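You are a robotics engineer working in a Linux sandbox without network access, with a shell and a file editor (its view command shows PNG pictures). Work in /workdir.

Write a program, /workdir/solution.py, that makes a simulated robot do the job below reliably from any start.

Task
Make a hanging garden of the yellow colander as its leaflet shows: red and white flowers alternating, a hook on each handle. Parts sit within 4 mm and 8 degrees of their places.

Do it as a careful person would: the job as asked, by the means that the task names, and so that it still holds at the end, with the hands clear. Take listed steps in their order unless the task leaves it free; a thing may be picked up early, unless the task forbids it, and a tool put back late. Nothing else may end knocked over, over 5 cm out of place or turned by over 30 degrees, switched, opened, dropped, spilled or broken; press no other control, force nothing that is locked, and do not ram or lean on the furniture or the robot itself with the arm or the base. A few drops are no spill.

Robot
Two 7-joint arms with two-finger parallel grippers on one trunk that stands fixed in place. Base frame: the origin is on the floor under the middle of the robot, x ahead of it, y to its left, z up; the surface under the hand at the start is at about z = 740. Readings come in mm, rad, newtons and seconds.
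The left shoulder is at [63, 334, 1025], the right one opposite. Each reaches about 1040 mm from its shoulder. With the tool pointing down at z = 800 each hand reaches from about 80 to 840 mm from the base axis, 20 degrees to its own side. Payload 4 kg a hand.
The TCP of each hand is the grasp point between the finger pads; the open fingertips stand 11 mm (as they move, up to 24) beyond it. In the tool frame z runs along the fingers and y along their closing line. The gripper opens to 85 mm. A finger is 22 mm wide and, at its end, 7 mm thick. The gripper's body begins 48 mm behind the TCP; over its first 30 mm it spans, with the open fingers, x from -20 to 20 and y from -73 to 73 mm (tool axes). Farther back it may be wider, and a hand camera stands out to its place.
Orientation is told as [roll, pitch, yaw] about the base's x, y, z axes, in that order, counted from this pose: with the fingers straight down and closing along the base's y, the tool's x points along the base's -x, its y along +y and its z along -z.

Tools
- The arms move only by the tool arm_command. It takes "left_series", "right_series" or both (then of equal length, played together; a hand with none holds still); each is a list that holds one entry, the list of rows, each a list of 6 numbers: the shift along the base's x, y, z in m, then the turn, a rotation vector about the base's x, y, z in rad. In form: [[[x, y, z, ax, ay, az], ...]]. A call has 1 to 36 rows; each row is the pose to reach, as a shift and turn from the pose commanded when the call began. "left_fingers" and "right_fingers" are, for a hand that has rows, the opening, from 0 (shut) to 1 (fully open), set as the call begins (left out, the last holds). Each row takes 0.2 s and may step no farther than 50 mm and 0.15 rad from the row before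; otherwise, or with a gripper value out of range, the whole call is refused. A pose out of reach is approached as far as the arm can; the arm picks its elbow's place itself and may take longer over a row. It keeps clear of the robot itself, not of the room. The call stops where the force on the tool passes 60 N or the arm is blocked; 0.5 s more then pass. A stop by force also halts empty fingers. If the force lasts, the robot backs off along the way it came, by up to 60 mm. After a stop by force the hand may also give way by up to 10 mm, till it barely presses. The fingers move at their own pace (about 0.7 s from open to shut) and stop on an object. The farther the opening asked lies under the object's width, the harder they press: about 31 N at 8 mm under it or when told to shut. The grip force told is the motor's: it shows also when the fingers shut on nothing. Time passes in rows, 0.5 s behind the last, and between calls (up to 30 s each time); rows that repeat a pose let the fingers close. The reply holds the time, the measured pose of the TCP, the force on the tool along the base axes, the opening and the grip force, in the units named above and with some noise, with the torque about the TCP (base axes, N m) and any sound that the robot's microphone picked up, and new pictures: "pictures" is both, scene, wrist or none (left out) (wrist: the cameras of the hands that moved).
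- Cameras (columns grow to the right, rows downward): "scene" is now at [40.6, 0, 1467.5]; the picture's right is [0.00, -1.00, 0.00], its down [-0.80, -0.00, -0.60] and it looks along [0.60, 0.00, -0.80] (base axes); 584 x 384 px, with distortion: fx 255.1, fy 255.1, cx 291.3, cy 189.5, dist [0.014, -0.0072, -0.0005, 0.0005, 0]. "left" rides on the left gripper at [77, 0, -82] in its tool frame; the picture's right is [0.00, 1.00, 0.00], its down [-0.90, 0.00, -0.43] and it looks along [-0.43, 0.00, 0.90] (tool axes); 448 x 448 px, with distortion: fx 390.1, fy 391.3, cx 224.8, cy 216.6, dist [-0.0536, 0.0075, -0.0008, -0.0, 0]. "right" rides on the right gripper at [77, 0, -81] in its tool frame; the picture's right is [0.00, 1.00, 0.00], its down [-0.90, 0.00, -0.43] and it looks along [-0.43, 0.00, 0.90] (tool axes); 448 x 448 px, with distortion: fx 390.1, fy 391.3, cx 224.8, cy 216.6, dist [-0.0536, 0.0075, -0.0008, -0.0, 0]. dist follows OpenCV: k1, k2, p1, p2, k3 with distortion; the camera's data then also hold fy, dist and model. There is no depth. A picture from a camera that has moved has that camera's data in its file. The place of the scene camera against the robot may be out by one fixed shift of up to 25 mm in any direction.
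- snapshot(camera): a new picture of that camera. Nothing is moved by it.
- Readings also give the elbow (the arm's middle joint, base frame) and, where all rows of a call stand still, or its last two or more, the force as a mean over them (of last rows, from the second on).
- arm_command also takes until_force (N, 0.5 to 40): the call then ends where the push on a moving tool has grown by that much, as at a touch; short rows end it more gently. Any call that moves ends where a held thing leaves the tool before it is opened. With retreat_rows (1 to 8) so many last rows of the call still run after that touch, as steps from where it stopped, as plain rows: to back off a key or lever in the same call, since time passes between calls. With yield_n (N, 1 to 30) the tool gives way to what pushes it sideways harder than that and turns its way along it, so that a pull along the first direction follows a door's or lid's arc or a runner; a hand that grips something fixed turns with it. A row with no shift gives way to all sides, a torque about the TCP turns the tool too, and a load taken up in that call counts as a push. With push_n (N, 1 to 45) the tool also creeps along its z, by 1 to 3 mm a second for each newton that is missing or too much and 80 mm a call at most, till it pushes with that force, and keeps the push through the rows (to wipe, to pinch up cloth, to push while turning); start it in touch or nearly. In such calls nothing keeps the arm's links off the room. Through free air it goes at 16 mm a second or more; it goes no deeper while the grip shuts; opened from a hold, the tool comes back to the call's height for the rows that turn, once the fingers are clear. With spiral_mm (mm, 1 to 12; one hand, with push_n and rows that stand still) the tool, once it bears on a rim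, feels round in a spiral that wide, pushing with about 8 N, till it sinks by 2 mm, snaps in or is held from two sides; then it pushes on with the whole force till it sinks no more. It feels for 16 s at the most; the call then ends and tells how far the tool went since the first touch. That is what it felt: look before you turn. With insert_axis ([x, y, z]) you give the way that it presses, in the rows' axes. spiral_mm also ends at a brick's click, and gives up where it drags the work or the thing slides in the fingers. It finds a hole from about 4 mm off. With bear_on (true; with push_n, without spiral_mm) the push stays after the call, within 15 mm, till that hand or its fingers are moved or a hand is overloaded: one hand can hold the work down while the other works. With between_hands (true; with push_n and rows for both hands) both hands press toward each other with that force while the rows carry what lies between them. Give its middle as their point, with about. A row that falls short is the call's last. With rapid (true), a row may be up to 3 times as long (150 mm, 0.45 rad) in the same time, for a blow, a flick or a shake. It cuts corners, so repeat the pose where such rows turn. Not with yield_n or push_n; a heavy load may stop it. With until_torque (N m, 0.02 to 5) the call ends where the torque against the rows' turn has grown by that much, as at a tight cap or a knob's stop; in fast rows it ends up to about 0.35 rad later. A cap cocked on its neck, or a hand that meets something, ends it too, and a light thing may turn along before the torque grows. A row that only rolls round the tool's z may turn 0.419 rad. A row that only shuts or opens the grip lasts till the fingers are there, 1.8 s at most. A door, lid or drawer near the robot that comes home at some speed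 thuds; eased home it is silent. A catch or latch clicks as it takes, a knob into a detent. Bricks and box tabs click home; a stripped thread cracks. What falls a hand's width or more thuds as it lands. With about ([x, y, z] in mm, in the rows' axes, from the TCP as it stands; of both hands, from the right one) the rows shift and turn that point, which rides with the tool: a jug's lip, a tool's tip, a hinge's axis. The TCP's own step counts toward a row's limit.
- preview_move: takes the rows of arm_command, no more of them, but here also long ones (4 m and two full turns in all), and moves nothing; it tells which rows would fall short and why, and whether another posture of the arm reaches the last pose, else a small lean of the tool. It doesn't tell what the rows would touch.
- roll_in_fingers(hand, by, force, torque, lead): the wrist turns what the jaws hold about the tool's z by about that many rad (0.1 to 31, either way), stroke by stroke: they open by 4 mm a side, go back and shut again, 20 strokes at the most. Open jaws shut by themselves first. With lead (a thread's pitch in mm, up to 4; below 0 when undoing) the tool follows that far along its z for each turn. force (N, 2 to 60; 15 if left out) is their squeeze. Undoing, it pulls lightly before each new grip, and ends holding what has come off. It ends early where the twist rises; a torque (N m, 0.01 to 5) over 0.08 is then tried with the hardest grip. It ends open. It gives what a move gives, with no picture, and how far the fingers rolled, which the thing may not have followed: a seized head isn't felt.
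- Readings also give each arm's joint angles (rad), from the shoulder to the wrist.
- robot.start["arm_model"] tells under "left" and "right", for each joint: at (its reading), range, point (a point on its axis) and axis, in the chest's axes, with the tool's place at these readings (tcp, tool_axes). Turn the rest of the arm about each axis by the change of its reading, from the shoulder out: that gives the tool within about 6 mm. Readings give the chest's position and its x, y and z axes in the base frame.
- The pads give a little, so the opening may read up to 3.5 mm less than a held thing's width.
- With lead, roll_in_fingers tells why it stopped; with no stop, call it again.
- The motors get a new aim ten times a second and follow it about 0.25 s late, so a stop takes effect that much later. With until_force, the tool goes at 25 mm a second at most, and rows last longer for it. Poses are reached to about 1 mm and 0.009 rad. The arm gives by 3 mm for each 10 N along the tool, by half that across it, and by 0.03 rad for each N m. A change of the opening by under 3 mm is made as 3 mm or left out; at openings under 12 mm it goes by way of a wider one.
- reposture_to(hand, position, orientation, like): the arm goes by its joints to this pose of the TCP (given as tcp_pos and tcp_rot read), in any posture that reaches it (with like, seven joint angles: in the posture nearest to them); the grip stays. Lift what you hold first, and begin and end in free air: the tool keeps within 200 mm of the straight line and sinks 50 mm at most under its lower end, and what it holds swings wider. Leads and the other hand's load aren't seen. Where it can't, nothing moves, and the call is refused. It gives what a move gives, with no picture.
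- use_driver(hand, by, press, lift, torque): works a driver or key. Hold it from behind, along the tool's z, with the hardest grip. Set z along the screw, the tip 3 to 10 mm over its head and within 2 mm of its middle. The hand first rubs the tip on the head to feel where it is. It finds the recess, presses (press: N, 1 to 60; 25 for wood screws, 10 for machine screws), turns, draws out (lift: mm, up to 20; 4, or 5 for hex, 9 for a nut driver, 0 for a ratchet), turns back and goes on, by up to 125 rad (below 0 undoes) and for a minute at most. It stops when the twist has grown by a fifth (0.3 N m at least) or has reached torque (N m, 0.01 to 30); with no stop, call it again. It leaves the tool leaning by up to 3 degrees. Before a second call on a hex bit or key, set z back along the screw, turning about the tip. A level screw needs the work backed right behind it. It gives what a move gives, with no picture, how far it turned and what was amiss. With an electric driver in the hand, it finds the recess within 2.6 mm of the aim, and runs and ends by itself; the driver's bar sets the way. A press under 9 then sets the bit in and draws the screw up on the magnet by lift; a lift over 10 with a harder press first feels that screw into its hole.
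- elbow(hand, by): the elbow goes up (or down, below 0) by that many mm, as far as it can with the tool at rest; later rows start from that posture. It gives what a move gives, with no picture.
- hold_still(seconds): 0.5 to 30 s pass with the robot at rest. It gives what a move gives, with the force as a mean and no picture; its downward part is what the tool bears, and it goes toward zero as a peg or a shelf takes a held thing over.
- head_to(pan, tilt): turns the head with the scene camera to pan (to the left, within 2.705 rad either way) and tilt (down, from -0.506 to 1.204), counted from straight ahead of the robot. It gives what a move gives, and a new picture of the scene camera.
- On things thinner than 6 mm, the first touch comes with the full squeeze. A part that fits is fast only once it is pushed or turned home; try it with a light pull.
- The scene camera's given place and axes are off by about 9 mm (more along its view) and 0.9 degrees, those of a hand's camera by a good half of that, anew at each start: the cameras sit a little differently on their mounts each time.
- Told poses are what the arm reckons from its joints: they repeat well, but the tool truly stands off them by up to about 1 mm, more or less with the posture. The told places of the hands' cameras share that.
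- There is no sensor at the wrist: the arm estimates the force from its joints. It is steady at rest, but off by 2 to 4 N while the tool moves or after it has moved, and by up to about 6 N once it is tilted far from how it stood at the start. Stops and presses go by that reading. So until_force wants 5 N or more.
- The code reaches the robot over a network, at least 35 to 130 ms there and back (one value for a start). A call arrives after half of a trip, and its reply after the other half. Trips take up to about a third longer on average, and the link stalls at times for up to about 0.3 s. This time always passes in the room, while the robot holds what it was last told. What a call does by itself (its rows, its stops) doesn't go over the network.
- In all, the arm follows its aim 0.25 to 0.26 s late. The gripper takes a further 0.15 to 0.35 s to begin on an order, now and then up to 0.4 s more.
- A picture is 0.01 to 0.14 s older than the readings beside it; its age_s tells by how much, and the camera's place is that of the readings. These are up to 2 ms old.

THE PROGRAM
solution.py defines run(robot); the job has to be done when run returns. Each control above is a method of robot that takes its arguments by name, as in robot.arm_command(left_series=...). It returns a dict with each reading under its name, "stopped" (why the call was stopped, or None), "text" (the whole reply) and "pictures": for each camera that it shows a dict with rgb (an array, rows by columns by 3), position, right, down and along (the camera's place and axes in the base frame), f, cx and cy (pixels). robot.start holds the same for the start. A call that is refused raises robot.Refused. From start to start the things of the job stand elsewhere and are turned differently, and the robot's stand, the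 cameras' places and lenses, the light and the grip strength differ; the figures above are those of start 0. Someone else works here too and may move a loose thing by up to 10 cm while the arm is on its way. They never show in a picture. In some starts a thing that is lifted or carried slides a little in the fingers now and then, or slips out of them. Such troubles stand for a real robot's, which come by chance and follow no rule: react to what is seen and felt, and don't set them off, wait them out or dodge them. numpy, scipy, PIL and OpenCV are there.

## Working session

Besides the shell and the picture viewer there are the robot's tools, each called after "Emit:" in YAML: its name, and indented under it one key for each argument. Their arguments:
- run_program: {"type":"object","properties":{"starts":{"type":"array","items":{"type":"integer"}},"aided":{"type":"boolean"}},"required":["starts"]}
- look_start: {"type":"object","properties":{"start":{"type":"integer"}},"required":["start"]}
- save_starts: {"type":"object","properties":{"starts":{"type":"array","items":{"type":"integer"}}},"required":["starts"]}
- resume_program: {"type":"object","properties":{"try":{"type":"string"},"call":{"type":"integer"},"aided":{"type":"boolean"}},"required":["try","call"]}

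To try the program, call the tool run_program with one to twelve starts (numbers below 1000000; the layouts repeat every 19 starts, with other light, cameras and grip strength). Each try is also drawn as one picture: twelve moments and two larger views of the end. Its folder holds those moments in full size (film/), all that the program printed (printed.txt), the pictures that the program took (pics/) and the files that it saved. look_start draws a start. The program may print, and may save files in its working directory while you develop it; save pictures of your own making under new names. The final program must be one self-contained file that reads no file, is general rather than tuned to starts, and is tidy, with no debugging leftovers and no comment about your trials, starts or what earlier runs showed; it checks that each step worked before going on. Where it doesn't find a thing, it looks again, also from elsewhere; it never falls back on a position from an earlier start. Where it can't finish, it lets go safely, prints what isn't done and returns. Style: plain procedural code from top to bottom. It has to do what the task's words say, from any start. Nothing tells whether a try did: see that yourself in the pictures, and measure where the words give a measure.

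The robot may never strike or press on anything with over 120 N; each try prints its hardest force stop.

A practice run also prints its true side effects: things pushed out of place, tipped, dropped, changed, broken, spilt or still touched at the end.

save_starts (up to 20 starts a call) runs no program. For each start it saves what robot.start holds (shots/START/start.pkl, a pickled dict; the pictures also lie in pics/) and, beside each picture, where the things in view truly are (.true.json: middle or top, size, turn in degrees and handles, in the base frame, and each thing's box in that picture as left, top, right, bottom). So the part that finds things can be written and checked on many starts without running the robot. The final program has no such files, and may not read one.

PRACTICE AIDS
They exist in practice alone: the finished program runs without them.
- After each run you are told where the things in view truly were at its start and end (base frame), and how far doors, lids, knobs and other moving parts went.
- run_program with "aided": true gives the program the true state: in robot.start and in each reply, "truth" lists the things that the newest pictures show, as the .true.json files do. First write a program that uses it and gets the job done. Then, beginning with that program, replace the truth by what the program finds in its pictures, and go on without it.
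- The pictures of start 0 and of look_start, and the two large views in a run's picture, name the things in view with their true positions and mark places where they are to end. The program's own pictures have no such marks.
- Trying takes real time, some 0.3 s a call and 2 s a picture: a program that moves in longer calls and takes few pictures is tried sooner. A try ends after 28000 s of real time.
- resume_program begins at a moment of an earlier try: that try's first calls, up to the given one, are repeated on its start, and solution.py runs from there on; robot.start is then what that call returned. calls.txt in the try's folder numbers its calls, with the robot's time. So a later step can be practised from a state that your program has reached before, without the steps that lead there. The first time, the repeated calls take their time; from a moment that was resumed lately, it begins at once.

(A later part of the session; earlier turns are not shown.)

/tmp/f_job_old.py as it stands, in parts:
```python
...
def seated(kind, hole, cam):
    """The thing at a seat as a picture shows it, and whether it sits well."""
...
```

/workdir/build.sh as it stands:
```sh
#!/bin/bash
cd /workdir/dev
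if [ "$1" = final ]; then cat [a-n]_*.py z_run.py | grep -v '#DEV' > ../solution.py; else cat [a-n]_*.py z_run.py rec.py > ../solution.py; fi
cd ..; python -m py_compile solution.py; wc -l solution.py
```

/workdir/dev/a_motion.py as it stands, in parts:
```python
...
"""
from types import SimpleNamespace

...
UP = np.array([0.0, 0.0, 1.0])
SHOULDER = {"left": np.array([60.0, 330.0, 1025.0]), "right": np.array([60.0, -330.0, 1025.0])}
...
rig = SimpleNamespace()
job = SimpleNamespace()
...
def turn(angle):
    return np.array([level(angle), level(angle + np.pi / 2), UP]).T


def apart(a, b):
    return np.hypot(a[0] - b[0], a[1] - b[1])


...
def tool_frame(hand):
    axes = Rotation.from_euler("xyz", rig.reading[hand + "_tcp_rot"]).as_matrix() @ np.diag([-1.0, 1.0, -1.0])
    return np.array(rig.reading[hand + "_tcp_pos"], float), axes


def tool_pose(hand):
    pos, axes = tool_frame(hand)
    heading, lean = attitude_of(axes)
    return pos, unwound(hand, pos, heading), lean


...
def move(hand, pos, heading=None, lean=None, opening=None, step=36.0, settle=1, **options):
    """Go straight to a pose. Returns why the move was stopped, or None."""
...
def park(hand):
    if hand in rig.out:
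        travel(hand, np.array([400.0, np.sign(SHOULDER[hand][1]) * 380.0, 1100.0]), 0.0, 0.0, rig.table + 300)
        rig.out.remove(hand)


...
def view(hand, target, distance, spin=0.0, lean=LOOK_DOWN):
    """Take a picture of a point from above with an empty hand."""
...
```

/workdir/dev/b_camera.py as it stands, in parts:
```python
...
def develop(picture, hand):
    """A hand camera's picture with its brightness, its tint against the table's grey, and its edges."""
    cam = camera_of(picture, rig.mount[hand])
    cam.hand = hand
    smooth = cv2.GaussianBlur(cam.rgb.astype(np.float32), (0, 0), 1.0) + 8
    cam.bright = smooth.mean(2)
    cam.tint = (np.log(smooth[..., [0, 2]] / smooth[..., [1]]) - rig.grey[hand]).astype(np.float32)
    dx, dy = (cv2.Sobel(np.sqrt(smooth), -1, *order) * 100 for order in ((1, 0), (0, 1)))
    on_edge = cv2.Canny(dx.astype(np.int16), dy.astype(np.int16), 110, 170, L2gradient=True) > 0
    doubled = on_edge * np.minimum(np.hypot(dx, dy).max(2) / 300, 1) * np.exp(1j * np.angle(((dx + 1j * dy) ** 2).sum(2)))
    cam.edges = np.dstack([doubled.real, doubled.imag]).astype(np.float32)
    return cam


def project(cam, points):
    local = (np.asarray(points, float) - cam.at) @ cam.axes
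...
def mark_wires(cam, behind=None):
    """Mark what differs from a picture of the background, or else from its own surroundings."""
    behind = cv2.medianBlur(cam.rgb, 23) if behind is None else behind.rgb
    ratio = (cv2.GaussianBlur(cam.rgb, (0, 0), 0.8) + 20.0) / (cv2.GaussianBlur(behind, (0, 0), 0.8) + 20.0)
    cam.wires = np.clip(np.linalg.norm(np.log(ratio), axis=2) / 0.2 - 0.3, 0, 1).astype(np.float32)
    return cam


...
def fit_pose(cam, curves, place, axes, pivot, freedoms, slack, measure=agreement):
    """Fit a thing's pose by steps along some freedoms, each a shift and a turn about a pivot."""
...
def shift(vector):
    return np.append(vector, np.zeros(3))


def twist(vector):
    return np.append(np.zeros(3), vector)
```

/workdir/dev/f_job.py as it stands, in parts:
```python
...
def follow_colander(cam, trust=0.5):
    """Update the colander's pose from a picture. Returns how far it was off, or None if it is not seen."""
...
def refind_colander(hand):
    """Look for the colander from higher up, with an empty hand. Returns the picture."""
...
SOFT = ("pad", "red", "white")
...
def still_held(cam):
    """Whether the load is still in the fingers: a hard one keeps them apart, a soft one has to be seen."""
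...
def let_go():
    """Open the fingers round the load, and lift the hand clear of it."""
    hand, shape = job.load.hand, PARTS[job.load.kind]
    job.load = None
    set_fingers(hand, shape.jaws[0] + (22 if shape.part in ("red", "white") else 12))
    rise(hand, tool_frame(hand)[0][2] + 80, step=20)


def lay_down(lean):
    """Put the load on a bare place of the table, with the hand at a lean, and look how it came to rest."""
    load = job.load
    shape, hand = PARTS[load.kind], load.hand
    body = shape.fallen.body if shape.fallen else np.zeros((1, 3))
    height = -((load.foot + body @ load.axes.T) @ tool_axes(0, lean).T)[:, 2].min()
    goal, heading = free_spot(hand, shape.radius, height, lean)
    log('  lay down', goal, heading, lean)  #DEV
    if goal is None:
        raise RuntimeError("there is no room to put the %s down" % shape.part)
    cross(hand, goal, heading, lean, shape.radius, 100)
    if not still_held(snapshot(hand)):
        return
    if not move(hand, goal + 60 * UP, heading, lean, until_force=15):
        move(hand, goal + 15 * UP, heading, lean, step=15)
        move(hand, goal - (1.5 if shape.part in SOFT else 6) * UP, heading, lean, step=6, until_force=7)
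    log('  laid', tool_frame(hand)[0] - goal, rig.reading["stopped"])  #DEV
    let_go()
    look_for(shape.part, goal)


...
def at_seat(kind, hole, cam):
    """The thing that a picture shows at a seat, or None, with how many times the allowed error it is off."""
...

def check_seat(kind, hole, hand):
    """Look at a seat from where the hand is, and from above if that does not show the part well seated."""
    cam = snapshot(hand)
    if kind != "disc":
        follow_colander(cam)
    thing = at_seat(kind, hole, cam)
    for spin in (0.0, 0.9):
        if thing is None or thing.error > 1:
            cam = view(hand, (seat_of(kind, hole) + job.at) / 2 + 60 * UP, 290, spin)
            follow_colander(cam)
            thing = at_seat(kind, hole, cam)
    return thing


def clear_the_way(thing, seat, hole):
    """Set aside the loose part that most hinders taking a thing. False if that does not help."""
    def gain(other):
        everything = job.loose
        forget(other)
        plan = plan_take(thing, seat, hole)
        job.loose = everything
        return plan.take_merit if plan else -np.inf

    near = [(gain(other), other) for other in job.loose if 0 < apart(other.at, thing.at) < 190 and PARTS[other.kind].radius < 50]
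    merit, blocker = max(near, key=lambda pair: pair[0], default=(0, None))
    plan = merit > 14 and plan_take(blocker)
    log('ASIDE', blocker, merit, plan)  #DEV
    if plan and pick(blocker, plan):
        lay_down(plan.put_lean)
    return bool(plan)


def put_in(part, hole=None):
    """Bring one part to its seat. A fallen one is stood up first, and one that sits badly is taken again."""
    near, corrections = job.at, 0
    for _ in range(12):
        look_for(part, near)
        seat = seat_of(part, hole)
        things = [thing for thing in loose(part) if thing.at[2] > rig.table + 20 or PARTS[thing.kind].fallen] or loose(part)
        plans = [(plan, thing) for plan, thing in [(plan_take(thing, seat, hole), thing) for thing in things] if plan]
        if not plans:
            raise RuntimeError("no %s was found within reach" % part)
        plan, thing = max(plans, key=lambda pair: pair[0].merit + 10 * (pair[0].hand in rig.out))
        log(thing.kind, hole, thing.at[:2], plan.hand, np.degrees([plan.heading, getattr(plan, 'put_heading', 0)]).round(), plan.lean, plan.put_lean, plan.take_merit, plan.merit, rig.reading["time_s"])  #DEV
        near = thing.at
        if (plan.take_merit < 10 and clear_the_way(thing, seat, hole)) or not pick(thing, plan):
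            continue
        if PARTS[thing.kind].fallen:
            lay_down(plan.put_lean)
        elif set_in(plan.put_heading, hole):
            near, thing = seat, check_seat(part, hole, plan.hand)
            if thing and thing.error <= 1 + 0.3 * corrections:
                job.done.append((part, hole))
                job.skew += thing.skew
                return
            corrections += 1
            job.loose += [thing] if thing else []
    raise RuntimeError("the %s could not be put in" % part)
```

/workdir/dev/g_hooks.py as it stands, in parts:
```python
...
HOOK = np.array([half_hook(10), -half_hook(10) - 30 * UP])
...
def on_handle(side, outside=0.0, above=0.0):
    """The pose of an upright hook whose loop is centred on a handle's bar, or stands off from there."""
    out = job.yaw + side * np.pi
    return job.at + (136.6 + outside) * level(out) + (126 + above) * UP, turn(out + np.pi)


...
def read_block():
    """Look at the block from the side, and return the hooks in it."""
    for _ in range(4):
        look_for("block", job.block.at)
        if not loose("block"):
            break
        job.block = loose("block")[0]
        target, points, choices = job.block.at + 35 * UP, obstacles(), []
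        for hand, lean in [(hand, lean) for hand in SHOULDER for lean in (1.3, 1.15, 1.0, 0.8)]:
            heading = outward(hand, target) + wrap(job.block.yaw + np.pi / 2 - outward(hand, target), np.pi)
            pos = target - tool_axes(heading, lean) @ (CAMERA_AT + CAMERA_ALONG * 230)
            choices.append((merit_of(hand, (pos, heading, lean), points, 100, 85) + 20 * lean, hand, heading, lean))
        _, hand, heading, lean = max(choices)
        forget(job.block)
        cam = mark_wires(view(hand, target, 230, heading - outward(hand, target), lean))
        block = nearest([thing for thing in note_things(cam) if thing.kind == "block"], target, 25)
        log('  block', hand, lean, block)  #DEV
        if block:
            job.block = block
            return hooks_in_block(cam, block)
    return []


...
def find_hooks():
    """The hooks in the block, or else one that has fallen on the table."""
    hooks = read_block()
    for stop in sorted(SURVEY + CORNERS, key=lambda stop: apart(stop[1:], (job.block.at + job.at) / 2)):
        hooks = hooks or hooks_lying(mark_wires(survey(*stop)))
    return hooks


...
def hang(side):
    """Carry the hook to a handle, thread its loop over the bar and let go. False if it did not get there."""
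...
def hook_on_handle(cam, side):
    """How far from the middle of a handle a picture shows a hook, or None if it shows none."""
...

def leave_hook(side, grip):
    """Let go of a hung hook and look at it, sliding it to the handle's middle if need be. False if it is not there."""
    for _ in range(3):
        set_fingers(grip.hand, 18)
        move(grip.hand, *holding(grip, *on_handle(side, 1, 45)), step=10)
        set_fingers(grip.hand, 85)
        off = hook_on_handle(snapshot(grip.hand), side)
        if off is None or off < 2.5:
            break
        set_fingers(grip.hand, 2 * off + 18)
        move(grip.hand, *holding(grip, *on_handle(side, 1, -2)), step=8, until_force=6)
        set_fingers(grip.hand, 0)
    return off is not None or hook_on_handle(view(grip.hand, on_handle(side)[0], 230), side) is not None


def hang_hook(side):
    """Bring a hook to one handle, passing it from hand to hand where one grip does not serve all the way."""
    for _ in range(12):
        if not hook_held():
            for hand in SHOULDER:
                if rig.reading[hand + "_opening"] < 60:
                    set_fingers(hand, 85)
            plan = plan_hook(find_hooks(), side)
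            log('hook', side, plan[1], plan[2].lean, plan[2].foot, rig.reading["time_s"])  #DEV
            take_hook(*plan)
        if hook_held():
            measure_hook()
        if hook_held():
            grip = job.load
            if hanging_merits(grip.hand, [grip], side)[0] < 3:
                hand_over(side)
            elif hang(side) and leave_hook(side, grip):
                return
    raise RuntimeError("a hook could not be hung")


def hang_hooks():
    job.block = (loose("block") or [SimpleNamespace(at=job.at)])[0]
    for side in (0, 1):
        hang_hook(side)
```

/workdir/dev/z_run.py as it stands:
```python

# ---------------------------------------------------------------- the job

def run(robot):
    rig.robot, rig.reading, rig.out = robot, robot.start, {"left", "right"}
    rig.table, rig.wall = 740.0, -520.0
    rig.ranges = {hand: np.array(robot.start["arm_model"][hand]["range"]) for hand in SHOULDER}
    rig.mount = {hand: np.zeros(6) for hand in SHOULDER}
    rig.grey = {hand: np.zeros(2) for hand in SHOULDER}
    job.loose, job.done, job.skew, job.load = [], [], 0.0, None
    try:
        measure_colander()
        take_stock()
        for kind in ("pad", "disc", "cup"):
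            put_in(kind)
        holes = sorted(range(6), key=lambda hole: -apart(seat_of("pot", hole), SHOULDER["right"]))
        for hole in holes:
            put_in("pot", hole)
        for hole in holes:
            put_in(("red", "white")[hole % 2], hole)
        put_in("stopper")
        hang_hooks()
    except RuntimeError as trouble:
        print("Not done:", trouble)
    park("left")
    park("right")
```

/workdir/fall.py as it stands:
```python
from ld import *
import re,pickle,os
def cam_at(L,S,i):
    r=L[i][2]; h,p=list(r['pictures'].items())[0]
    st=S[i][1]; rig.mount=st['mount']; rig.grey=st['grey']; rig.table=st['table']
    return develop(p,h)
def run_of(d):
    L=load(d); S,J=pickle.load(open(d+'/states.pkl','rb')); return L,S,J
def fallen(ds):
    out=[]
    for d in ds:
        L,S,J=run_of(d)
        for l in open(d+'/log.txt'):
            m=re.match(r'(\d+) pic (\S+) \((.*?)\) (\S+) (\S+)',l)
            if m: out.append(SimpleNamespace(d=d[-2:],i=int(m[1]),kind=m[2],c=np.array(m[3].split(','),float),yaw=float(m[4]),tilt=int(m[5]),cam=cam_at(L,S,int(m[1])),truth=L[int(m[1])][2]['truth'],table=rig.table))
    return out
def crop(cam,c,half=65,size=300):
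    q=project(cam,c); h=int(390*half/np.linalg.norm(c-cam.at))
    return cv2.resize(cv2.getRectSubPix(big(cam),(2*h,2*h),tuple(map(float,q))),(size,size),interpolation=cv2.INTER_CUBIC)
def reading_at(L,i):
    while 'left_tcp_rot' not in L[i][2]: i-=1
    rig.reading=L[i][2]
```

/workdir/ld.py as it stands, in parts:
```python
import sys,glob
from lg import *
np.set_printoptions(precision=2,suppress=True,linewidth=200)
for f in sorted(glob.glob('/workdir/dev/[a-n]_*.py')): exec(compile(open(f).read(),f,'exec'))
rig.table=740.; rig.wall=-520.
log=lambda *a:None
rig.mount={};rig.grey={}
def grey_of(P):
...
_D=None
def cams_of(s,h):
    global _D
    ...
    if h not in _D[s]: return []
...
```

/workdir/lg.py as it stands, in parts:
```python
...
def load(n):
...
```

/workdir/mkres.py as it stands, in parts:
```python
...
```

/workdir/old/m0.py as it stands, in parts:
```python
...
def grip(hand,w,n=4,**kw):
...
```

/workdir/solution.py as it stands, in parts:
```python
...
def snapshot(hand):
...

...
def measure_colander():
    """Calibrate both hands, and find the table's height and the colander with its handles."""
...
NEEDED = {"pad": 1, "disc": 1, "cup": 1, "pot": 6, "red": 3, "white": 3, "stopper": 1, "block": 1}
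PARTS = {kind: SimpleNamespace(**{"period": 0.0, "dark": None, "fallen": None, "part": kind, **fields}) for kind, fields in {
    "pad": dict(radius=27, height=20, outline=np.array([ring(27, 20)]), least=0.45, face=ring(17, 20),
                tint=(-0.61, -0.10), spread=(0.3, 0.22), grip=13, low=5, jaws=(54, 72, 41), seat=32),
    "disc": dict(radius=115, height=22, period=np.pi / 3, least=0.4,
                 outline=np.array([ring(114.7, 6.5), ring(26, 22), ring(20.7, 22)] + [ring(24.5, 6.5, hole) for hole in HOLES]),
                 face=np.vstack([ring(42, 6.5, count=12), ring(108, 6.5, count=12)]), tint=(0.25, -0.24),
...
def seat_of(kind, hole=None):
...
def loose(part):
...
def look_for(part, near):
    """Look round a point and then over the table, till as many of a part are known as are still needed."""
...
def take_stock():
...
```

View /workdir/v/a.png

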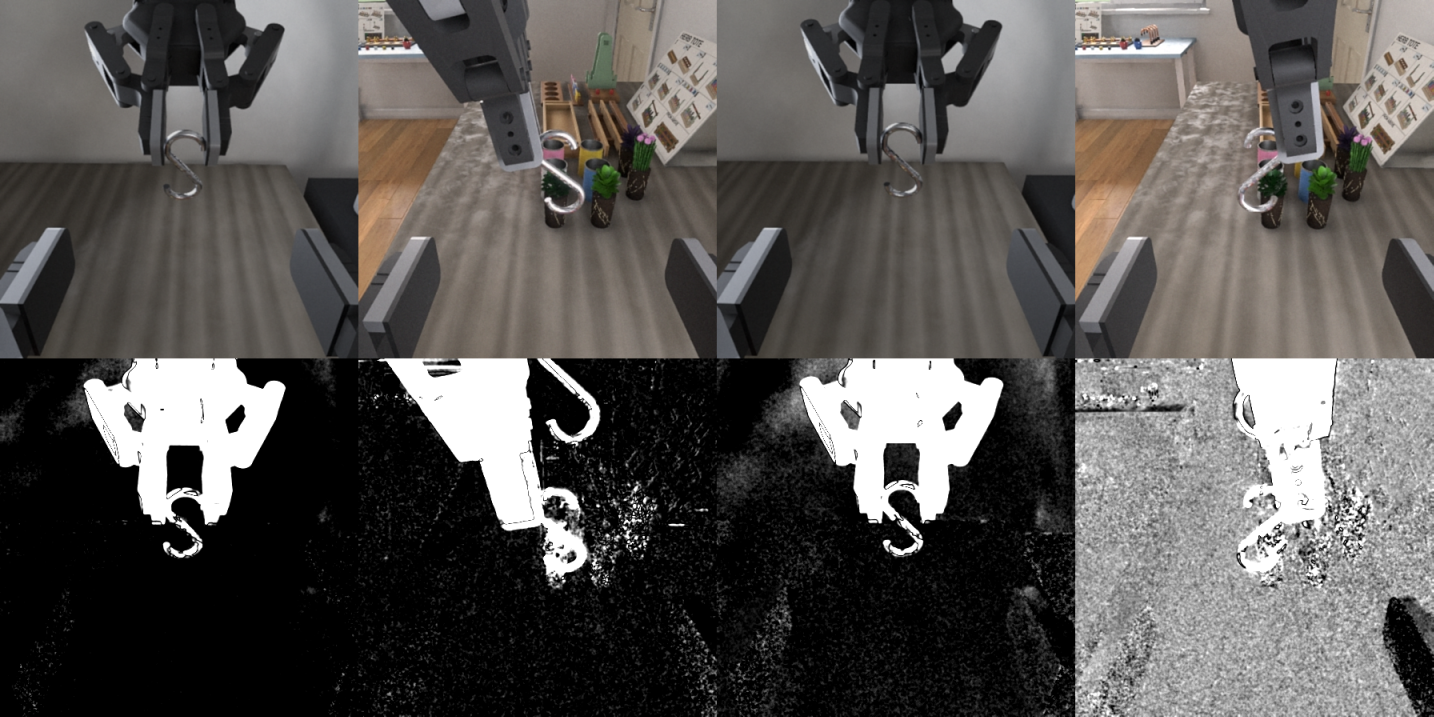

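```bash
cd /workdir; python - <<'E'
p='dev/b_camera.py'; s=open(p).read()
a=s[s.index("    ratio = (cv2.GaussianBlur(cam.rgb"):s.index("    return cam\n\n\ndef wire_agreement")]
b='''    change = np.log((cv2.GaussianBlur(cam.rgb, (0, 0), 0.8) + 30.0) / (cv2.GaussianBlur(behind, (0, 0), 0.8) + 30.0))
    cam.wires = np.clip(np.linalg.norm(change - np.median(change, (0, 1)), axis=2) / 0.19 - 0.3, 0, 1).astype(np.float32)
'''
open(p,'w').write(s.replace(a,b))
E
python - <<E
from fall import *
for d,ii in (('runs/027_start16',(36,78,133,174)),('runs/025_start16',(32,70,134,168))):
  L,S,J=run_of(d)
  for i in ii:
    idx=[k for k in S if k<i][-1]
    cam=mark_wires(cam_at(L,S,i),cam_at(L,S,idx)); load=S[i][0]['load']; reading_at(L,i); pos,tool=tool_frame(load.hand)
    loop, axes = pos + tool @ load.foot, tool @ load.axes
    fits = [fit_pose(cam, HOOK, loop, axes @ turn(flip), loop - 15 * axes[:, 2],[shift(2.5 * axes[:, 0]), shift(2.5 * axes[:, 2]), twist(0.08 * axes[:, 1])], 2.0, wire_agreement) for flip in (0, np.pi)]
    print(i,[((f[0]-loop)@axes,round(float(f[2]),2)) for f in fits])
E
```

```text
36 [(array([0.96, 0.  , 1.18]), 0.52), (array([1.  , 0.  , 0.92]), 0.32)]
78 [(array([ 2.35, -0.  , -0.45]), 0.6), (array([ 1.97, -0.  , -0.47]), 0.46)]
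133 [(array([1.59, 0.  , 3.45]), 0.67), (array([ 1.67, -0.  ,  3.12]), 0.45)]
174 [(array([2.97, 0.  , 2.4 ]), 0.73), (array([ 2.86, -0.  ,  2.62]), 0.5)]
32 [(array([ 1.13, -0.  ,  1.39]), 0.57), (array([ 0.84, -0.  ,  1.23]), 0.34)]
70 [(array([ 2.02, -0.  , -1.56]), 0.55), (array([ 1.61, -0.  , -1.28]), 0.4)]
134 [(array([1.62, 0.  , 3.15]), 0.67), (array([1.74, 0.  , 3.07]), 0.42)]
168 [(array([-0.57,  0.  , -1.66]), 0.65), (array([-1.76,  0.  , -1.17]), 0.42)]
```

```bash
cd /workdir; python - <<'E'
def edit(p,*pairs):
    s=open(p).read()
    for a,b in pairs:
        assert s.count(a)>=1,(p,a)
        s=s.replace(a,b)
    open(p,'w').write(s)
edit('dev/f_job.py',
('''    """Put the load on a bare place of the table, with the hand at a lean, and look how it came to rest."""''',
 '''    """Put the load on a bare place of the table, with the hand at a lean. Returns that place."""'''),
('''    if not still_held(snapshot(hand)):
        return
    if not move(hand, goal + 60 * UP, heading, lean, until_force=15):
        move(hand, goal + 15 * UP, heading, lean, step=15)
        move(hand, goal - (1.5 if shape.part in SOFT else 6) * UP, heading, lean, step=6, until_force=7)
    log('  laid', tool_frame(hand)[0] - goal, rig.reading["stopped"])  #DEV
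    let_go()
    look_for(shape.part, goal)
''','''    if still_held(snapshot(hand)):
        if not move(hand, goal + 60 * UP, heading, lean, until_force=15):
            move(hand, goal + 15 * UP, heading, lean, step=15)
            move(hand, goal - (1.5 if shape.part in SOFT else 6) * UP, heading, lean, step=6, until_force=7)
        log('  laid', tool_frame(hand)[0] - goal, rig.reading["stopped"])  #DEV
        let_go()
    return goal
'''),
('''    lay_down(lean)
    return False''','''    look_for(load.kind, lay_down(lean))
    return False'''),
('''        lay_down(plan.put_lean)
    return bool(plan)''','''        look_for(PARTS[blocker.kind].part, lay_down(plan.put_lean))
    return bool(plan)'''),
('''            lay_down(plan.put_lean)
        elif set_in''','''            near = lay_down(plan.put_lean)
        elif set_in'''),
('''def check_seat(kind, hole, hand):
    """Look at a seat from where the hand is, and from above if that does not show the part well seated."""
    cam = snapshot(hand)
    if kind != "disc":
        follow_colander(cam)
    thing = at_seat(kind, hole, cam)
''','''def check_seat(kind, hole, cam):
    """Look at a seat in a picture, and from above if that does not show the part well seated."""
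    thing = at_seat(kind, hole, cam)
'''),
("cam = view(hand, (seat_of","cam = view(cam.hand, (seat_of"),
('''            near, thing = seat, check_seat(part, hole, plan.hand)
''','''            cam = snapshot(plan.hand)
            if part != "disc":
                follow_colander(cam)
            near, thing = seat, check_seat(part, hole, cam)
'''))
edit('dev/g_hooks.py',
('''            elif hang(side) and leave_hook(side, grip):
                return
''','''            elif hang(side) and leave_hook(side, grip):
                job.hung.append(side)
                return
'''),
('''

def hang_hooks():
    job.block = (loose("block") or [SimpleNamespace(at=job.at)])[0]
    for side in (0, 1):
        hang_hook(side)
''',''),
('''    return off is not None or hook_on_handle(view(grip.hand, on_handle(side)[0], 230), side) is not None
''','''    return off is not None or hook_hangs(side)
'''),
('''def leave_hook(side, grip):''','''def hook_hangs(side):
    """Whether a look from above, from one side or another, shows a hook on a handle."""
    bar = on_handle(side)[0]
    hand = min(SHOULDER, key=lambda hand: apart(SHOULDER[hand], bar))
    return any(hook_on_handle(view(hand, bar, 260, spin), side) is not None for spin in (0.0, 1.0, -1.0))


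def leave_hook(side, grip):'''),
('''    for _ in range(4):
        look_for("block", job.block.at)
''','''    for _ in range(4):
        look_for("block", job.block.at if job.block else job.at)
'''),
("key=lambda stop: apart(stop[1:], (job.block.at + job.at) / 2)","key=lambda stop: apart(stop[1:], job.at - (0, 200, 0))"),
)
open('dev/z_run.py','w').write('''

# ---------------------------------------------------------------- the job

def inspect():
    """Look the garden over, and strike off what is no longer in its place."""
    cam = refind_colander("right")
    for kind, hole in [step for step in job.done if step[0] in ("red", "white", "stopper")]:
        thing = check_seat(kind, hole, cam)
        if thing is None or thing.error > 1.6:
            job.done.remove((kind, hole))
            job.loose += [thing] if thing else []
    job.hung = [side for side in job.hung if hook_hangs(side)]


def build_garden():
    measure_colander()
    take_stock()
    holes = sorted(range(6), key=lambda hole: -apart(seat_of("pot", hole), SHOULDER["right"]))
    steps = ([("pad", None), ("disc", None), ("cup", None)] + [("pot", hole) for hole in holes]
             + [(("red", "white")[hole % 2], hole) for hole in holes] + [("stopper", None)])
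    for _ in range(3):
        for step in steps:
            if step not in job.done:
                put_in(*step)
        for side in (0, 1):
            if side not in job.hung:
                hang_hook(side)
        inspect()
        if len(job.done) == len(steps) and len(job.hung) == 2:
            break


def run(robot):
    rig.robot, rig.reading, rig.out = robot, robot.start, {"left", "right"}
    rig.table, rig.wall = 740.0, -520.0
    rig.ranges = {hand: np.array(robot.start["arm_model"][hand]["range"]) for hand in SHOULDER}
    rig.mount = {hand: np.zeros(6) for hand in SHOULDER}
    rig.grey = {hand: np.zeros(2) for hand in SHOULDER}
    job.loose, job.done, job.hung, job.skew, job.load, job.block = [], [], [], 0.0, None, None
    try:
        build_garden()
    except (RuntimeError, robot.Refused) as trouble:
        print("Stopped:", trouble)
        if job.load:
            with suppress(RuntimeError, robot.Refused):
                lay_down(np.clip(tool_pose(job.load.hand)[2], 0.0, 0.9))
    park("left")
    park("right")
    placed = [kind for kind, _ in job.done] + ["hook"] * len(job.hung)
    missing = ["%d %s" % (count - placed.count(kind), kind) for kind, count in dict(NEEDED, block=0, hook=2).items()
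               if placed.count(kind) < count]
    print("Not in place: " + ", ".join(missing) if missing else "The hanging garden is finished.")
''')
edit('dev/a_motion.py',("from types import SimpleNamespace","from contextlib import suppress\nfrom types import SimpleNamespace"))
edit('mkres.py',("    hang_hooks()\n","    job.hung=[]; job.block=None\n    hang_hook(0); hang_hook(1); inspect(); print(len(job.done),job.hung)\n"))
E
./build.sh; python -m pyflakes solution.py 2>/dev/null | head
```

```text
1620 solution.py
```

Emit:
run_program:
  starts: [2,3,4,5,6,7]
  aided: true

```text
start 2: the program ran to its end; ended at 1429 s after 818 calls; force stops 0; side effects: none; picture: runs/028_start2/film.png
truly, at the start (base frame, mm): yellow colander middle [566.0, 83.0, 805.0], turned 4.0 degrees; blue cup stopper middle [671.0, 316.0, 756.0], turned -89.0 degrees; cork pot disc middle [499.0, 370.0, 751.0], turned 2.0 degrees; clay watering cup middle [888.0, 319.0, 780.0], turned -108.0 degrees; white flower plug middle [654.0, -339.0, 788.0], turned 137.0 degrees; red flower plug middle [548.0, -366.0, 788.0], turned -162.0 degrees; little clay pot middle [600.0, -166.0, 767.0], turned -17.0 degrees; white flower plug middle [353.0, -61.0, 788.0], turned -79.0 degrees; little clay pot middle [345.0, -216.0, 767.0], turned -48.0 degrees; red flower plug middle [820.0, -426.0, 788.0], turned -103.0 degrees; little clay pot middle [451.0, -268.0, 767.0], turned -153.0 degrees; large steel hook middle [731.0, -251.0, 770.0], turned -81.0 degrees; little clay pot middle [699.0, -151.0, 767.0], turned -114.0 degrees; red flower plug middle [594.0, -257.0, 788.0], turned 113.0 degrees; little clay pot middle [847.0, -266.0, 767.0], turned 129.0 degrees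; little clay pot middle [395.0, -366.0, 767.0], turned -48.0 degrees
truly, at the end (base frame, mm): yellow colander middle [476.0, 62.0, 805.0], turned 8.0 degrees; blue cup stopper middle [476.0, 61.0, 911.0], turned -115.0 degrees; cork pot disc middle [476.0, 61.0, 875.0], turned -52.0 degrees; clay watering cup middle [476.0, 60.0, 864.0], turned -85.0 degrees; white flower plug middle [464.0, 137.0, 882.0], turned -81.0 degrees; red flower plug middle [486.0, -15.0, 882.0], turned -82.0 degrees; little clay pot middle [415.0, 14.0, 857.0], turned 47.0 degrees; white flower plug middle [416.0, 13.0, 882.0], turned -85.0 degrees; little clay pot middle [486.0, -14.0, 857.0], turned 46.0 degrees; red flower plug middle [406.0, 89.0, 882.0], turned -101.0 degrees; little clay pot middle [465.0, 137.0, 857.0], turned -50.0 degrees; large steel hook middle [657.0, 90.0, 742.0], turned -85.0 degrees; little clay pot middle [537.0, 109.0, 857.0], turned -40.0 degrees; red flower plug middle [538.0, 110.0, 882.0], turned -171.0 degrees; little clay pot middle [547.0, 32.0, 857.0], turned 93.0 degrees; little clay pot middle [405.0, 89.0, 857.0], turned -44.0 degrees
Stopped: no hook was found within reach
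Not in place: 1 hook

start 3: the program ran to its end; ended at 991 s after 591 calls; force stops 0; side effects: none; picture: runs/028_start3/film.png
truly, at the start (base frame, mm): yellow colander middle [584.0, 60.0, 805.0], turned -90.0 degrees; blue cup stopper middle [747.0, 543.0, 756.0], turned 10.0 degrees; cork pot disc middle [495.0, 392.0, 751.0], turned -92.0 degrees; clay watering cup middle [753.0, 194.0, 780.0], turned -154.0 degrees; round drain pad middle [758.0, 391.0, 750.0], turned 127.0 degrees; white flower plug middle [412.0, -71.0, 788.0], turned -26.0 degrees; red flower plug middle [836.0, -376.0, 788.0], turned -171.0 degrees; little clay pot middle [565.0, -260.0, 767.0], turned -111.0 degrees; white flower plug middle [524.0, -347.0, 788.0], turned -3.0 degrees; little clay pot middle [891.0, -234.0, 767.0], turned 70.0 degrees; red flower plug middle [681.0, -148.0, 788.0], turned 117.0 degrees; little clay pot middle [327.0, 18.0, 767.0], turned 76.0 degrees; large steel hook middle [766.0, -207.0, 770.0], turned -98.0 degrees; little clay pot middle [646.0, -473.0, 767.0], turned -149.0 degrees; red flower plug middle [794.0, -479.0, 788.0], turned 99.0 degrees; little clay pot middle [679.0, -223.0, 767.0], turned -89.0 degrees
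truly, at the end (base frame, mm): yellow colander middle [584.0, 60.0, 805.0], turned -90.0 degrees; blue cup stopper middle [585.0, 60.0, 911.0], turned -38.0 degrees; cork pot disc middle [585.0, 61.0, 875.0], turned -150.0 degrees; clay watering cup middle [585.0, 61.0, 864.0], turned 176.0 degrees; white flower plug middle [507.0, 61.0, 882.0], turned -47.0 degrees; red flower plug middle [546.0, 128.0, 882.0], turned 150.0 degrees; little clay pot middle [624.0, -6.0, 857.0], turned -31.0 degrees; white flower plug middle [623.0, 129.0, 882.0], turned 16.0 degrees; little clay pot middle [547.0, -6.0, 857.0], turned 99.0 degrees; red flower plug middle [547.0, -7.0, 882.0], turned 146.0 degrees; little clay pot middle [622.0, 129.0, 857.0], turned -174.0 degrees; large steel hook middle [766.0, -207.0, 770.0], turned -98.0 degrees; little clay pot middle [545.0, 128.0, 857.0], turned -178.0 degrees; red flower plug middle [662.0, 62.0, 882.0], turned 168.0 degrees; little clay pot middle [507.0, 61.0, 857.0], turned -149.0 degrees; little clay pot middle [661.0, 62.0, 857.0], turned -105.0 degrees
Stopped: no hook was found within reach
Not in place: 2 hook

start 4: the program ran to its end; ended at 388 s after 218 calls; force stops 0; side effects: none; picture: runs/028_start4/film.png
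truly, at the start (base frame, mm): yellow colander middle [503.0, 137.0, 805.0], turned -179.0 degrees; blue cup stopper middle [867.0, 506.0, 756.0], turned 99.0 degrees; cork pot disc middle [482.0, 464.0, 751.0], turned 137.0 degrees; clay watering cup middle [895.0, 424.0, 780.0], turned 179.0 degrees; round drain pad middle [737.0, 362.0, 750.0], turned -17.0 degrees; white flower plug middle [725.0, -355.0, 788.0], turned -50.0 degrees; red flower plug middle [556.0, -187.0, 788.0], turned -177.0 degrees; little clay pot middle [433.0, -306.0, 767.0], turned -142.0 degrees; white flower plug middle [537.0, -299.0, 788.0], turned -84.0 degrees; little clay pot middle [526.0, -416.0, 767.0], turned -167.0 degrees; red flower plug middle [676.0, -83.0, 788.0], turned -119.0 degrees; little clay pot middle [644.0, -219.0, 767.0], turned -94.0 degrees; large steel hook middle [758.0, -135.0, 770.0], turned -95.0 degrees; little clay pot middle [716.0, 44.0, 767.0], turned 17.0 degrees; red flower plug middle [872.0, -149.0, 788.0], turned 175.0 degrees; little clay pot middle [620.0, -321.0, 767.0], turned 151.0 degrees
truly, at the end (base frame, mm): yellow colander middle [503.0, 137.0, 805.0], turned -179.0 degrees; blue cup stopper middle [867.0, 506.0, 756.0], turned 99.0 degrees; cork pot disc middle [503.0, 136.0, 875.0], turned 118.0 degrees; clay watering cup middle [895.0, 424.0, 780.0], turned 179.0 degrees; round drain pad middle [503.0, 137.0, 782.0], turned -37.0 degrees; white flower plug middle [725.0, -355.0, 788.0], turned -50.0 degrees; red flower plug middle [556.0, -187.0, 788.0], turned -177.0 degrees; little clay pot middle [433.0, -306.0, 767.0], turned -142.0 degrees; white flower plug middle [537.0, -299.0, 788.0], turned -84.0 degrees;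 little clay pot middle [526.0, -416.0, 767.0], turned -167.0 degrees; red flower plug middle [676.0, -83.0, 788.0], turned -119.0 degrees; little clay pot middle [644.0, -219.0, 767.0], turned -94.0 degrees; little clay pot middle [716.0, 44.0, 767.0], turned 17.0 degrees; red flower plug middle [872.0, -149.0, 788.0], turned 175.0 degrees; little clay pot middle [620.0, -321.0, 767.0], turned 151.0 degrees; little clay pot middle [535.0, -76.0, 767.0], turned -98.0 degrees
Stopped: no disc was found within reach
Not in place: 1 disc, 1 cup, 6 pot, 3 red, 3 white, 1 stopper, 2 hook

start 5: the program ran to its end; ended at 584 s after 338 calls; force stops 0; side effects: none; picture: runs/028_start5/film.png
truly, at the start (base frame, mm): yellow colander middle [421.0, -19.0, 805.0], turned -3.0 degrees; blue cup stopper middle [681.0, 296.0, 756.0], turned -110.0 degrees; cork pot disc middle [504.0, 354.0, 751.0], turned 5.0 degrees; clay watering cup middle [624.0, 157.0, 780.0], turned 135.0 degrees; round drain pad middle [865.0, 215.0, 750.0], turned 43.0 degrees; white flower plug middle [647.0, -284.0, 788.0], turned -68.0 degrees; red flower plug middle [601.0, -386.0, 788.0], turned -35.0 degrees; little clay pot middle [519.0, -333.0, 767.0], turned -79.0 degrees; white flower plug middle [489.0, -438.0, 788.0], turned 178.0 degrees; little clay pot middle [913.0, -345.0, 767.0], turned 95.0 degrees; red flower plug middle [666.0, -494.0, 788.0], turned 70.0 degrees; little clay pot middle [601.0, -201.0, 767.0], turned -111.0 degrees; large steel hook middle [756.0, -259.0, 770.0], turned -86.0 degrees; little clay pot middle [747.0, -144.0, 767.0], turned -108.0 degrees; red flower plug middle [779.0, -477.0, 788.0], turned -54.0 degrees; little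 clay pot middle [420.0, -264.0, 767.0], turned -166.0 degrees
truly, at the end (base frame, mm): yellow colander middle [421.0, -19.0, 805.0], turned -3.0 degrees; blue cup stopper middle [681.0, 296.0, 756.0], turned -110.0 degrees; cork pot disc middle [422.0, -18.0, 875.0], turned -62.0 degrees; clay watering cup middle [422.0, -18.0, 864.0], turned 115.0 degrees; round drain pad middle [421.0, -19.0, 782.0], turned 32.0 degrees; white flower plug middle [647.0, -284.0, 788.0], turned -68.0 degrees; red flower plug middle [601.0, -386.0, 788.0], turned -35.0 degrees; little clay pot middle [519.0, -333.0, 767.0], turned -79.0 degrees; white flower plug middle [489.0, -438.0, 788.0], turned 178.0 degrees; little clay pot middle [913.0, -345.0, 767.0], turned 95.0 degrees; red flower plug middle [666.0, -494.0, 788.0], turned 70.0 degrees; little clay pot middle [601.0, -201.0, 767.0], turned -111.0 degrees; little clay pot middle [425.0, 60.0, 857.0], turned -157.0 degrees; red flower plug middle [779.0, -477.0, 788.0], turned -54.0 degrees; little clay pot middle [453.0, -217.0, 763.0], turned -68.0 degrees; little clay pot middle [490.0, 18.0, 857.0], turned 97.0 degrees
Stopped: the pot could not be put in
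Not in place: 4 pot, 3 red, 3 white, 1 stopper, 2 hook

start 6: the program ran to its end; ended at 1183 s after 738 calls; force stops 0; side effects: none; picture: runs/028_start6/film.png
truly, at the start (base frame, mm): yellow colander middle [481.0, 99.0, 805.0], turned 115.0 degrees; blue cup stopper middle [704.0, 38.0, 756.0], turned -156.0 degrees; cork pot disc middle [506.0, 450.0, 751.0], turned 100.0 degrees; clay watering cup middle [737.0, 135.0, 780.0], turned 52.0 degrees; round drain pad middle [713.0, 297.0, 750.0], turned 51.0 degrees; white flower plug middle [756.0, -451.0, 788.0], turned -115.0 degrees; red flower plug middle [391.0, -166.0, 788.0], turned 17.0 degrees; little clay pot middle [511.0, -139.0, 767.0], turned -18.0 degrees; white flower plug middle [440.0, -363.0, 788.0], turned 13.0 degrees; little clay pot middle [680.0, -137.0, 767.0], turned -63.0 degrees; red flower plug middle [551.0, -430.0, 788.0], turned 172.0 degrees; little clay pot middle [484.0, -281.0, 767.0], turned 154.0 degrees; large steel hook middle [733.0, -232.0, 770.0], turned -80.0 degrees; little clay pot middle [822.0, -234.0, 767.0], turned 90.0 degrees; red flower plug middle [744.0, -47.0, 788.0], turned -8.0 degrees; little clay pot middle [629.0, -357.0, 767.0], turned 82.0 degrees
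truly, at the end (base frame, mm): yellow colander middle [479.0, 98.0, 805.0], turned 115.0 degrees; blue cup stopper middle [480.0, 100.0, 911.0], turned -139.0 degrees; cork pot disc middle [480.0, 99.0, 875.0], turned 56.0 degrees; clay watering cup middle [479.0, 100.0, 864.0], turned 43.0 degrees; white flower plug middle [483.0, 176.0, 882.0], turned 26.0 degrees; red flower plug middle [477.0, 22.0, 882.0], turned 56.0 degrees; little clay pot middle [544.0, 58.0, 857.0], turned -87.0 degrees; white flower plug middle [412.0, 64.0, 882.0], turned 45.0 degrees; little clay pot middle [548.0, 135.0, 857.0], turned -21.0 degrees; red flower plug middle [547.0, 135.0, 882.0], turned -106.0 degrees; little clay pot middle [414.0, 140.0, 857.0], turned -75.0 degrees; large steel hook middle [541.0, -25.0, 845.0], turned -63.0 degrees; little clay pot middle [484.0, 176.0, 857.0], turned 179.0 degrees; red flower plug middle [414.0, 139.0, 882.0], turned -46.0 degrees; little clay pot middle [412.0, 64.0, 857.0], turned 54.0 degrees; little clay pot middle [476.0, 22.0, 857.0], turned 44.0 degrees
The hanging garden is finished.

start 7: the program ran to its end; ended at 1188 s after 699 calls; force stops 0; side effects: none; picture: runs/028_start7/film.png
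truly, at the start (base frame, mm): yellow colander middle [547.0, 54.0, 805.0], turned -93.0 degrees; blue cup stopper middle [746.0, 103.0, 756.0], turned -177.0 degrees; cork pot disc middle [490.0, 434.0, 751.0], turned -114.0 degrees; clay watering cup middle [768.0, 336.0, 780.0], turned 55.0 degrees; round drain pad middle [820.0, 501.0, 750.0], turned -61.0 degrees; white flower plug middle [564.0, -351.0, 788.0], turned 18.0 degrees; red flower plug middle [388.0, -291.0, 788.0], turned -176.0 degrees; little clay pot middle [372.0, -156.0, 767.0], turned 156.0 degrees; white flower plug middle [665.0, -511.0, 788.0], turned -90.0 degrees; little clay pot middle [740.0, 22.0, 767.0], turned 65.0 degrees; red flower plug middle [627.0, -256.0, 788.0], turned -140.0 degrees; little clay pot middle [822.0, -319.0, 767.0], turned 43.0 degrees; large steel hook middle [731.0, -266.0, 770.0], turned -104.0 degrees; little clay pot middle [613.0, -162.0, 767.0], turned 91.0 degrees; red flower plug middle [407.0, -452.0, 788.0], turned 122.0 degrees; little clay pot middle [738.0, -147.0, 767.0], turned -103.0 degrees
truly, at the end (base frame, mm): yellow colander middle [547.0, 54.0, 805.0], turned -93.0 degrees; blue cup stopper middle [548.0, 55.0, 911.0], turned -116.0 degrees; cork pot disc middle [546.0, 55.0, 875.0], turned -153.0 degrees; clay watering cup middle [547.0, 54.0, 864.0], turned 25.0 degrees; white flower plug middle [590.0, 119.0, 882.0], turned 27.0 degrees; red flower plug middle [505.0, -10.0, 882.0], turned -165.0 degrees; little clay pot middle [513.0, 124.0, 857.0], turned -104.0 degrees; white flower plug middle [582.0, -15.0, 882.0], turned 28.0 degrees; little clay pot middle [505.0, -9.0, 857.0], turned 33.0 degrees; red flower plug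 middle [513.0, 123.0, 882.0], turned 160.0 degrees; little clay pot middle [582.0, -15.0, 857.0], turned -8.0 degrees; large steel hook middle [553.0, 192.0, 845.0], turned -94.0 degrees; little clay pot middle [471.0, 60.0, 857.0], turned 42.0 degrees; red flower plug middle [625.0, 50.0, 882.0], turned 100.0 degrees; little clay pot middle [589.0, 119.0, 857.0], turned -14.0 degrees; little clay pot middle [624.0, 50.0, 857.0], turned 112.0 degrees
The hanging garden is finished.
```

```bash
cd /workdir; echo S4; sed -n 1,60p runs/028_start4/log.txt | cut -c1-170 | grep -v 'looked'; echo S3; tail -32 runs/028_start3/log.txt | cut -c1-170
```

```text
S4
52 colander [501.5 137.0 738.9] 1.39 [1.9 -0.0 0.0]
80 stock -548 ((white, [724.0 -355.0]), (block, [752.0 -167.0]), (red, [871.0 -149.0]), (red, [675.0 -83.0]), (white, [333.0 -64.0]), (pot, [526.0 -417.0]), (red, [555.0 
80 pad None [732.1 361.7] left [0.0 340.0] 0.30 0.30 25.91 51.37 161.10
86   seen ([4.0 -0.2 0.0], 0.79)
88   close [0.0 0.1 0.0] 0.81 T[0.9 0.4 1.1] yaw -17 tilt 0
92   grip 42.40 5.00 [0.6 -0.6 0.7]
98   held 21608 21926 T[1.8 -0.4 1.8] yaw -37 tilt 0
98   drain ([-0.2 -0.0 -0.7], -0.08)
100   held 21721 21926 T[1.5 -0.5 1.6] yaw -38 tilt 0
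100   drain None
103   down [0.0 0.3 -0.7] None (0.30, -0.30, 1.70)
107   drain ([0.2 -0.1 -0.5], 0.07)
107   seated [0.6 -0.2 -0.5] -0.00 0.77 0.21 T[1.6 0.1 1.1] yaw -37 tilt 0
107 disc None [479.4 462.9] left [20.0 4.0] 0.30 0.30 25.92 50.55 197.70
114   seen ([1.4 0.6 0.0], 0.74)
116   close [0.5 -0.2 0.0] 0.50 T[0.8 0.7 1.1] yaw 137 tilt 0
120   grip 52.00 31.40 [-0.1 0.2 0.1]
121 STOP arm_command stopped in row 4 (left hand): the held thing left the tool; the commanded pose is now the measured one
125   held 288 False T[-21.1 329.9 -167.0] yaw 137 tilt 0
125   LOST disc 43.60
131 disc None [478.5 465.2] left [20.0 5.0] 0.30 0.30 25.93 50.54 234.90
136   seen ([0.6 -0.5 0.0], 0.73)
138   close [0.1 0.3 0.0] 0.48 T[0.9 1.1 1.1] yaw 137 tilt 0
142   grip 52.00 32.00 [0.2 0.0 -0.1]
147   held 70 False T[0.4 0.4 0.6] yaw 118 tilt 0
147   drain ([0.2 -0.4 -1.0], 0.08)
150   held 102 False T[0.1 0.2 -0.2] yaw 119 tilt 0
150   drain None
154   down [0.8 0.1 -0.2] None (0.60, -0.30, 3.60)
158   seated [-0.1 -0.4 -0.4] -3.06 0.53 2.14 T[1.4 -0.6 1.1] yaw 118 tilt 0
161   drain None
161   seated [-0.3 -0.6 -1.9] -3.09 0.57 2.16 T[1.4 -0.6 1.1] yaw 118 tilt 0
163   drain None
163   seated [0.2 -0.1 -3.2] -3.10 0.57 2.17 T[1.4 -0.6 1.1] yaw 118 tilt 0
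163 disc None [501.8 136.5] left [340.0 343.0] 0.30 0.30 25.86 51.23 282.00
169   close [-0.5 -0.2 0.0] 0.24 T[1.6 -0.3 4.3] yaw 118 tilt 0
S3
500   close [-3.5 4.0 0.0] 0.02 T[62.1 42.4 1.2] yaw 13 tilt 0
505   looked (left, 744.88, 500.00, 0.24, 0.44) ((stopper, [803.0 591.8], 0.66))
505 stopper None [803.0 591.8] left [20.0 330.0] 0.30 0.30 25.98 51.49 795.90
510   seen ([1.5 -1.0 0.0], 0.70)
512   close [-0.3 -0.3 0.0] 0.53 T[0.8 -0.6 1.2] yaw 13 tilt 0
516   grip 16.10 12.40 [-0.9 0.1 0.1]
521   held 4 False T[-0.1 -0.3 0.5] yaw -37 tilt 0
521   garden [-1.7 0.4] 1.92 0.27
523   held 32 False T[-0.2 -0.4 0.7] yaw -37 tilt 0
523   garden [-1.4 0.2] 0.06 0.23
526   down [-0.3 -0.5 -0.0] None (2.10, -1.80, 2.90)
530   garden [-1.0 0.5] 1.06 0.31
530   seated [0.5 -0.7 0.0] 0.00 0.56 0.21 T[0.1 -1.2 1.2] yaw -38 tilt 0
539   block right 1.30 None
542   looked (right, 761.15, -239.78, 0.13, 0.44) ((block, [759.1 -238.0], 0.45))
545   block right 1.30 None
548   looked (right, 759.14, -238.03, 0.13, 0.44) ((block, [759.0 -237.9], 0.48))
551   block right 1.30 None
554   looked (right, 759.02, -237.93, 0.13, 0.44) ((block, [759.1 -237.9], 0.46))
557   block right 1.30 None
561   flat hook [689.6 -420.8 740.8] 0.23 2410 T[76.4 213.8 2.2] yaw -98 tilt 3
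563   flat hook [193.1 20.4 740.8] 0.23 2984 T[572.9 -227.4 2.2] yaw -98 tilt 3
566   flat hook [758.3 -289.1 740.8] 0.25 2126 T[7.7 82.1 2.2] yaw -98 tilt 3
569   flat hook [159.3 -471.2 740.8] 0.28 3589 T[606.7 264.2 2.2] yaw -98 tilt 3
572   flat hook [994.6 -441.6 740.8] 0.24 3520 T[-228.6 234.6 2.2] yaw -98 tilt 3
575   flat hook [178.6 -2.3 740.8] 0.25 3251 T[587.5 -204.7 2.2] yaw -98 tilt 3
578   flat hook [158.0 245.0 740.8] 0.23 2600 T[608.0 -452.0 2.2] yaw -98 tilt 3
580   flat hook [992.4 318.5 740.8] 0.18 692 T[-226.4 -525.5 2.2] yaw -98 tilt 3
582   flat hook [992.9 300.7 740.8] 0.19 882 T[-226.9 -507.7 2.2] yaw -98 tilt 3
585   flat hook [177.2 149.1 740.8] 0.27 3164 T[588.8 -356.1 2.2] yaw -98 tilt 3
588   flat hook [995.5 -434.7 740.8] 0.27 1476 T[-229.5 227.7 2.2] yaw -98 tilt 3
590   flat hook [282.7 -487.8 740.8] 0.32 1276 T[483.3 280.8 2.2] yaw -98 tilt 3
```

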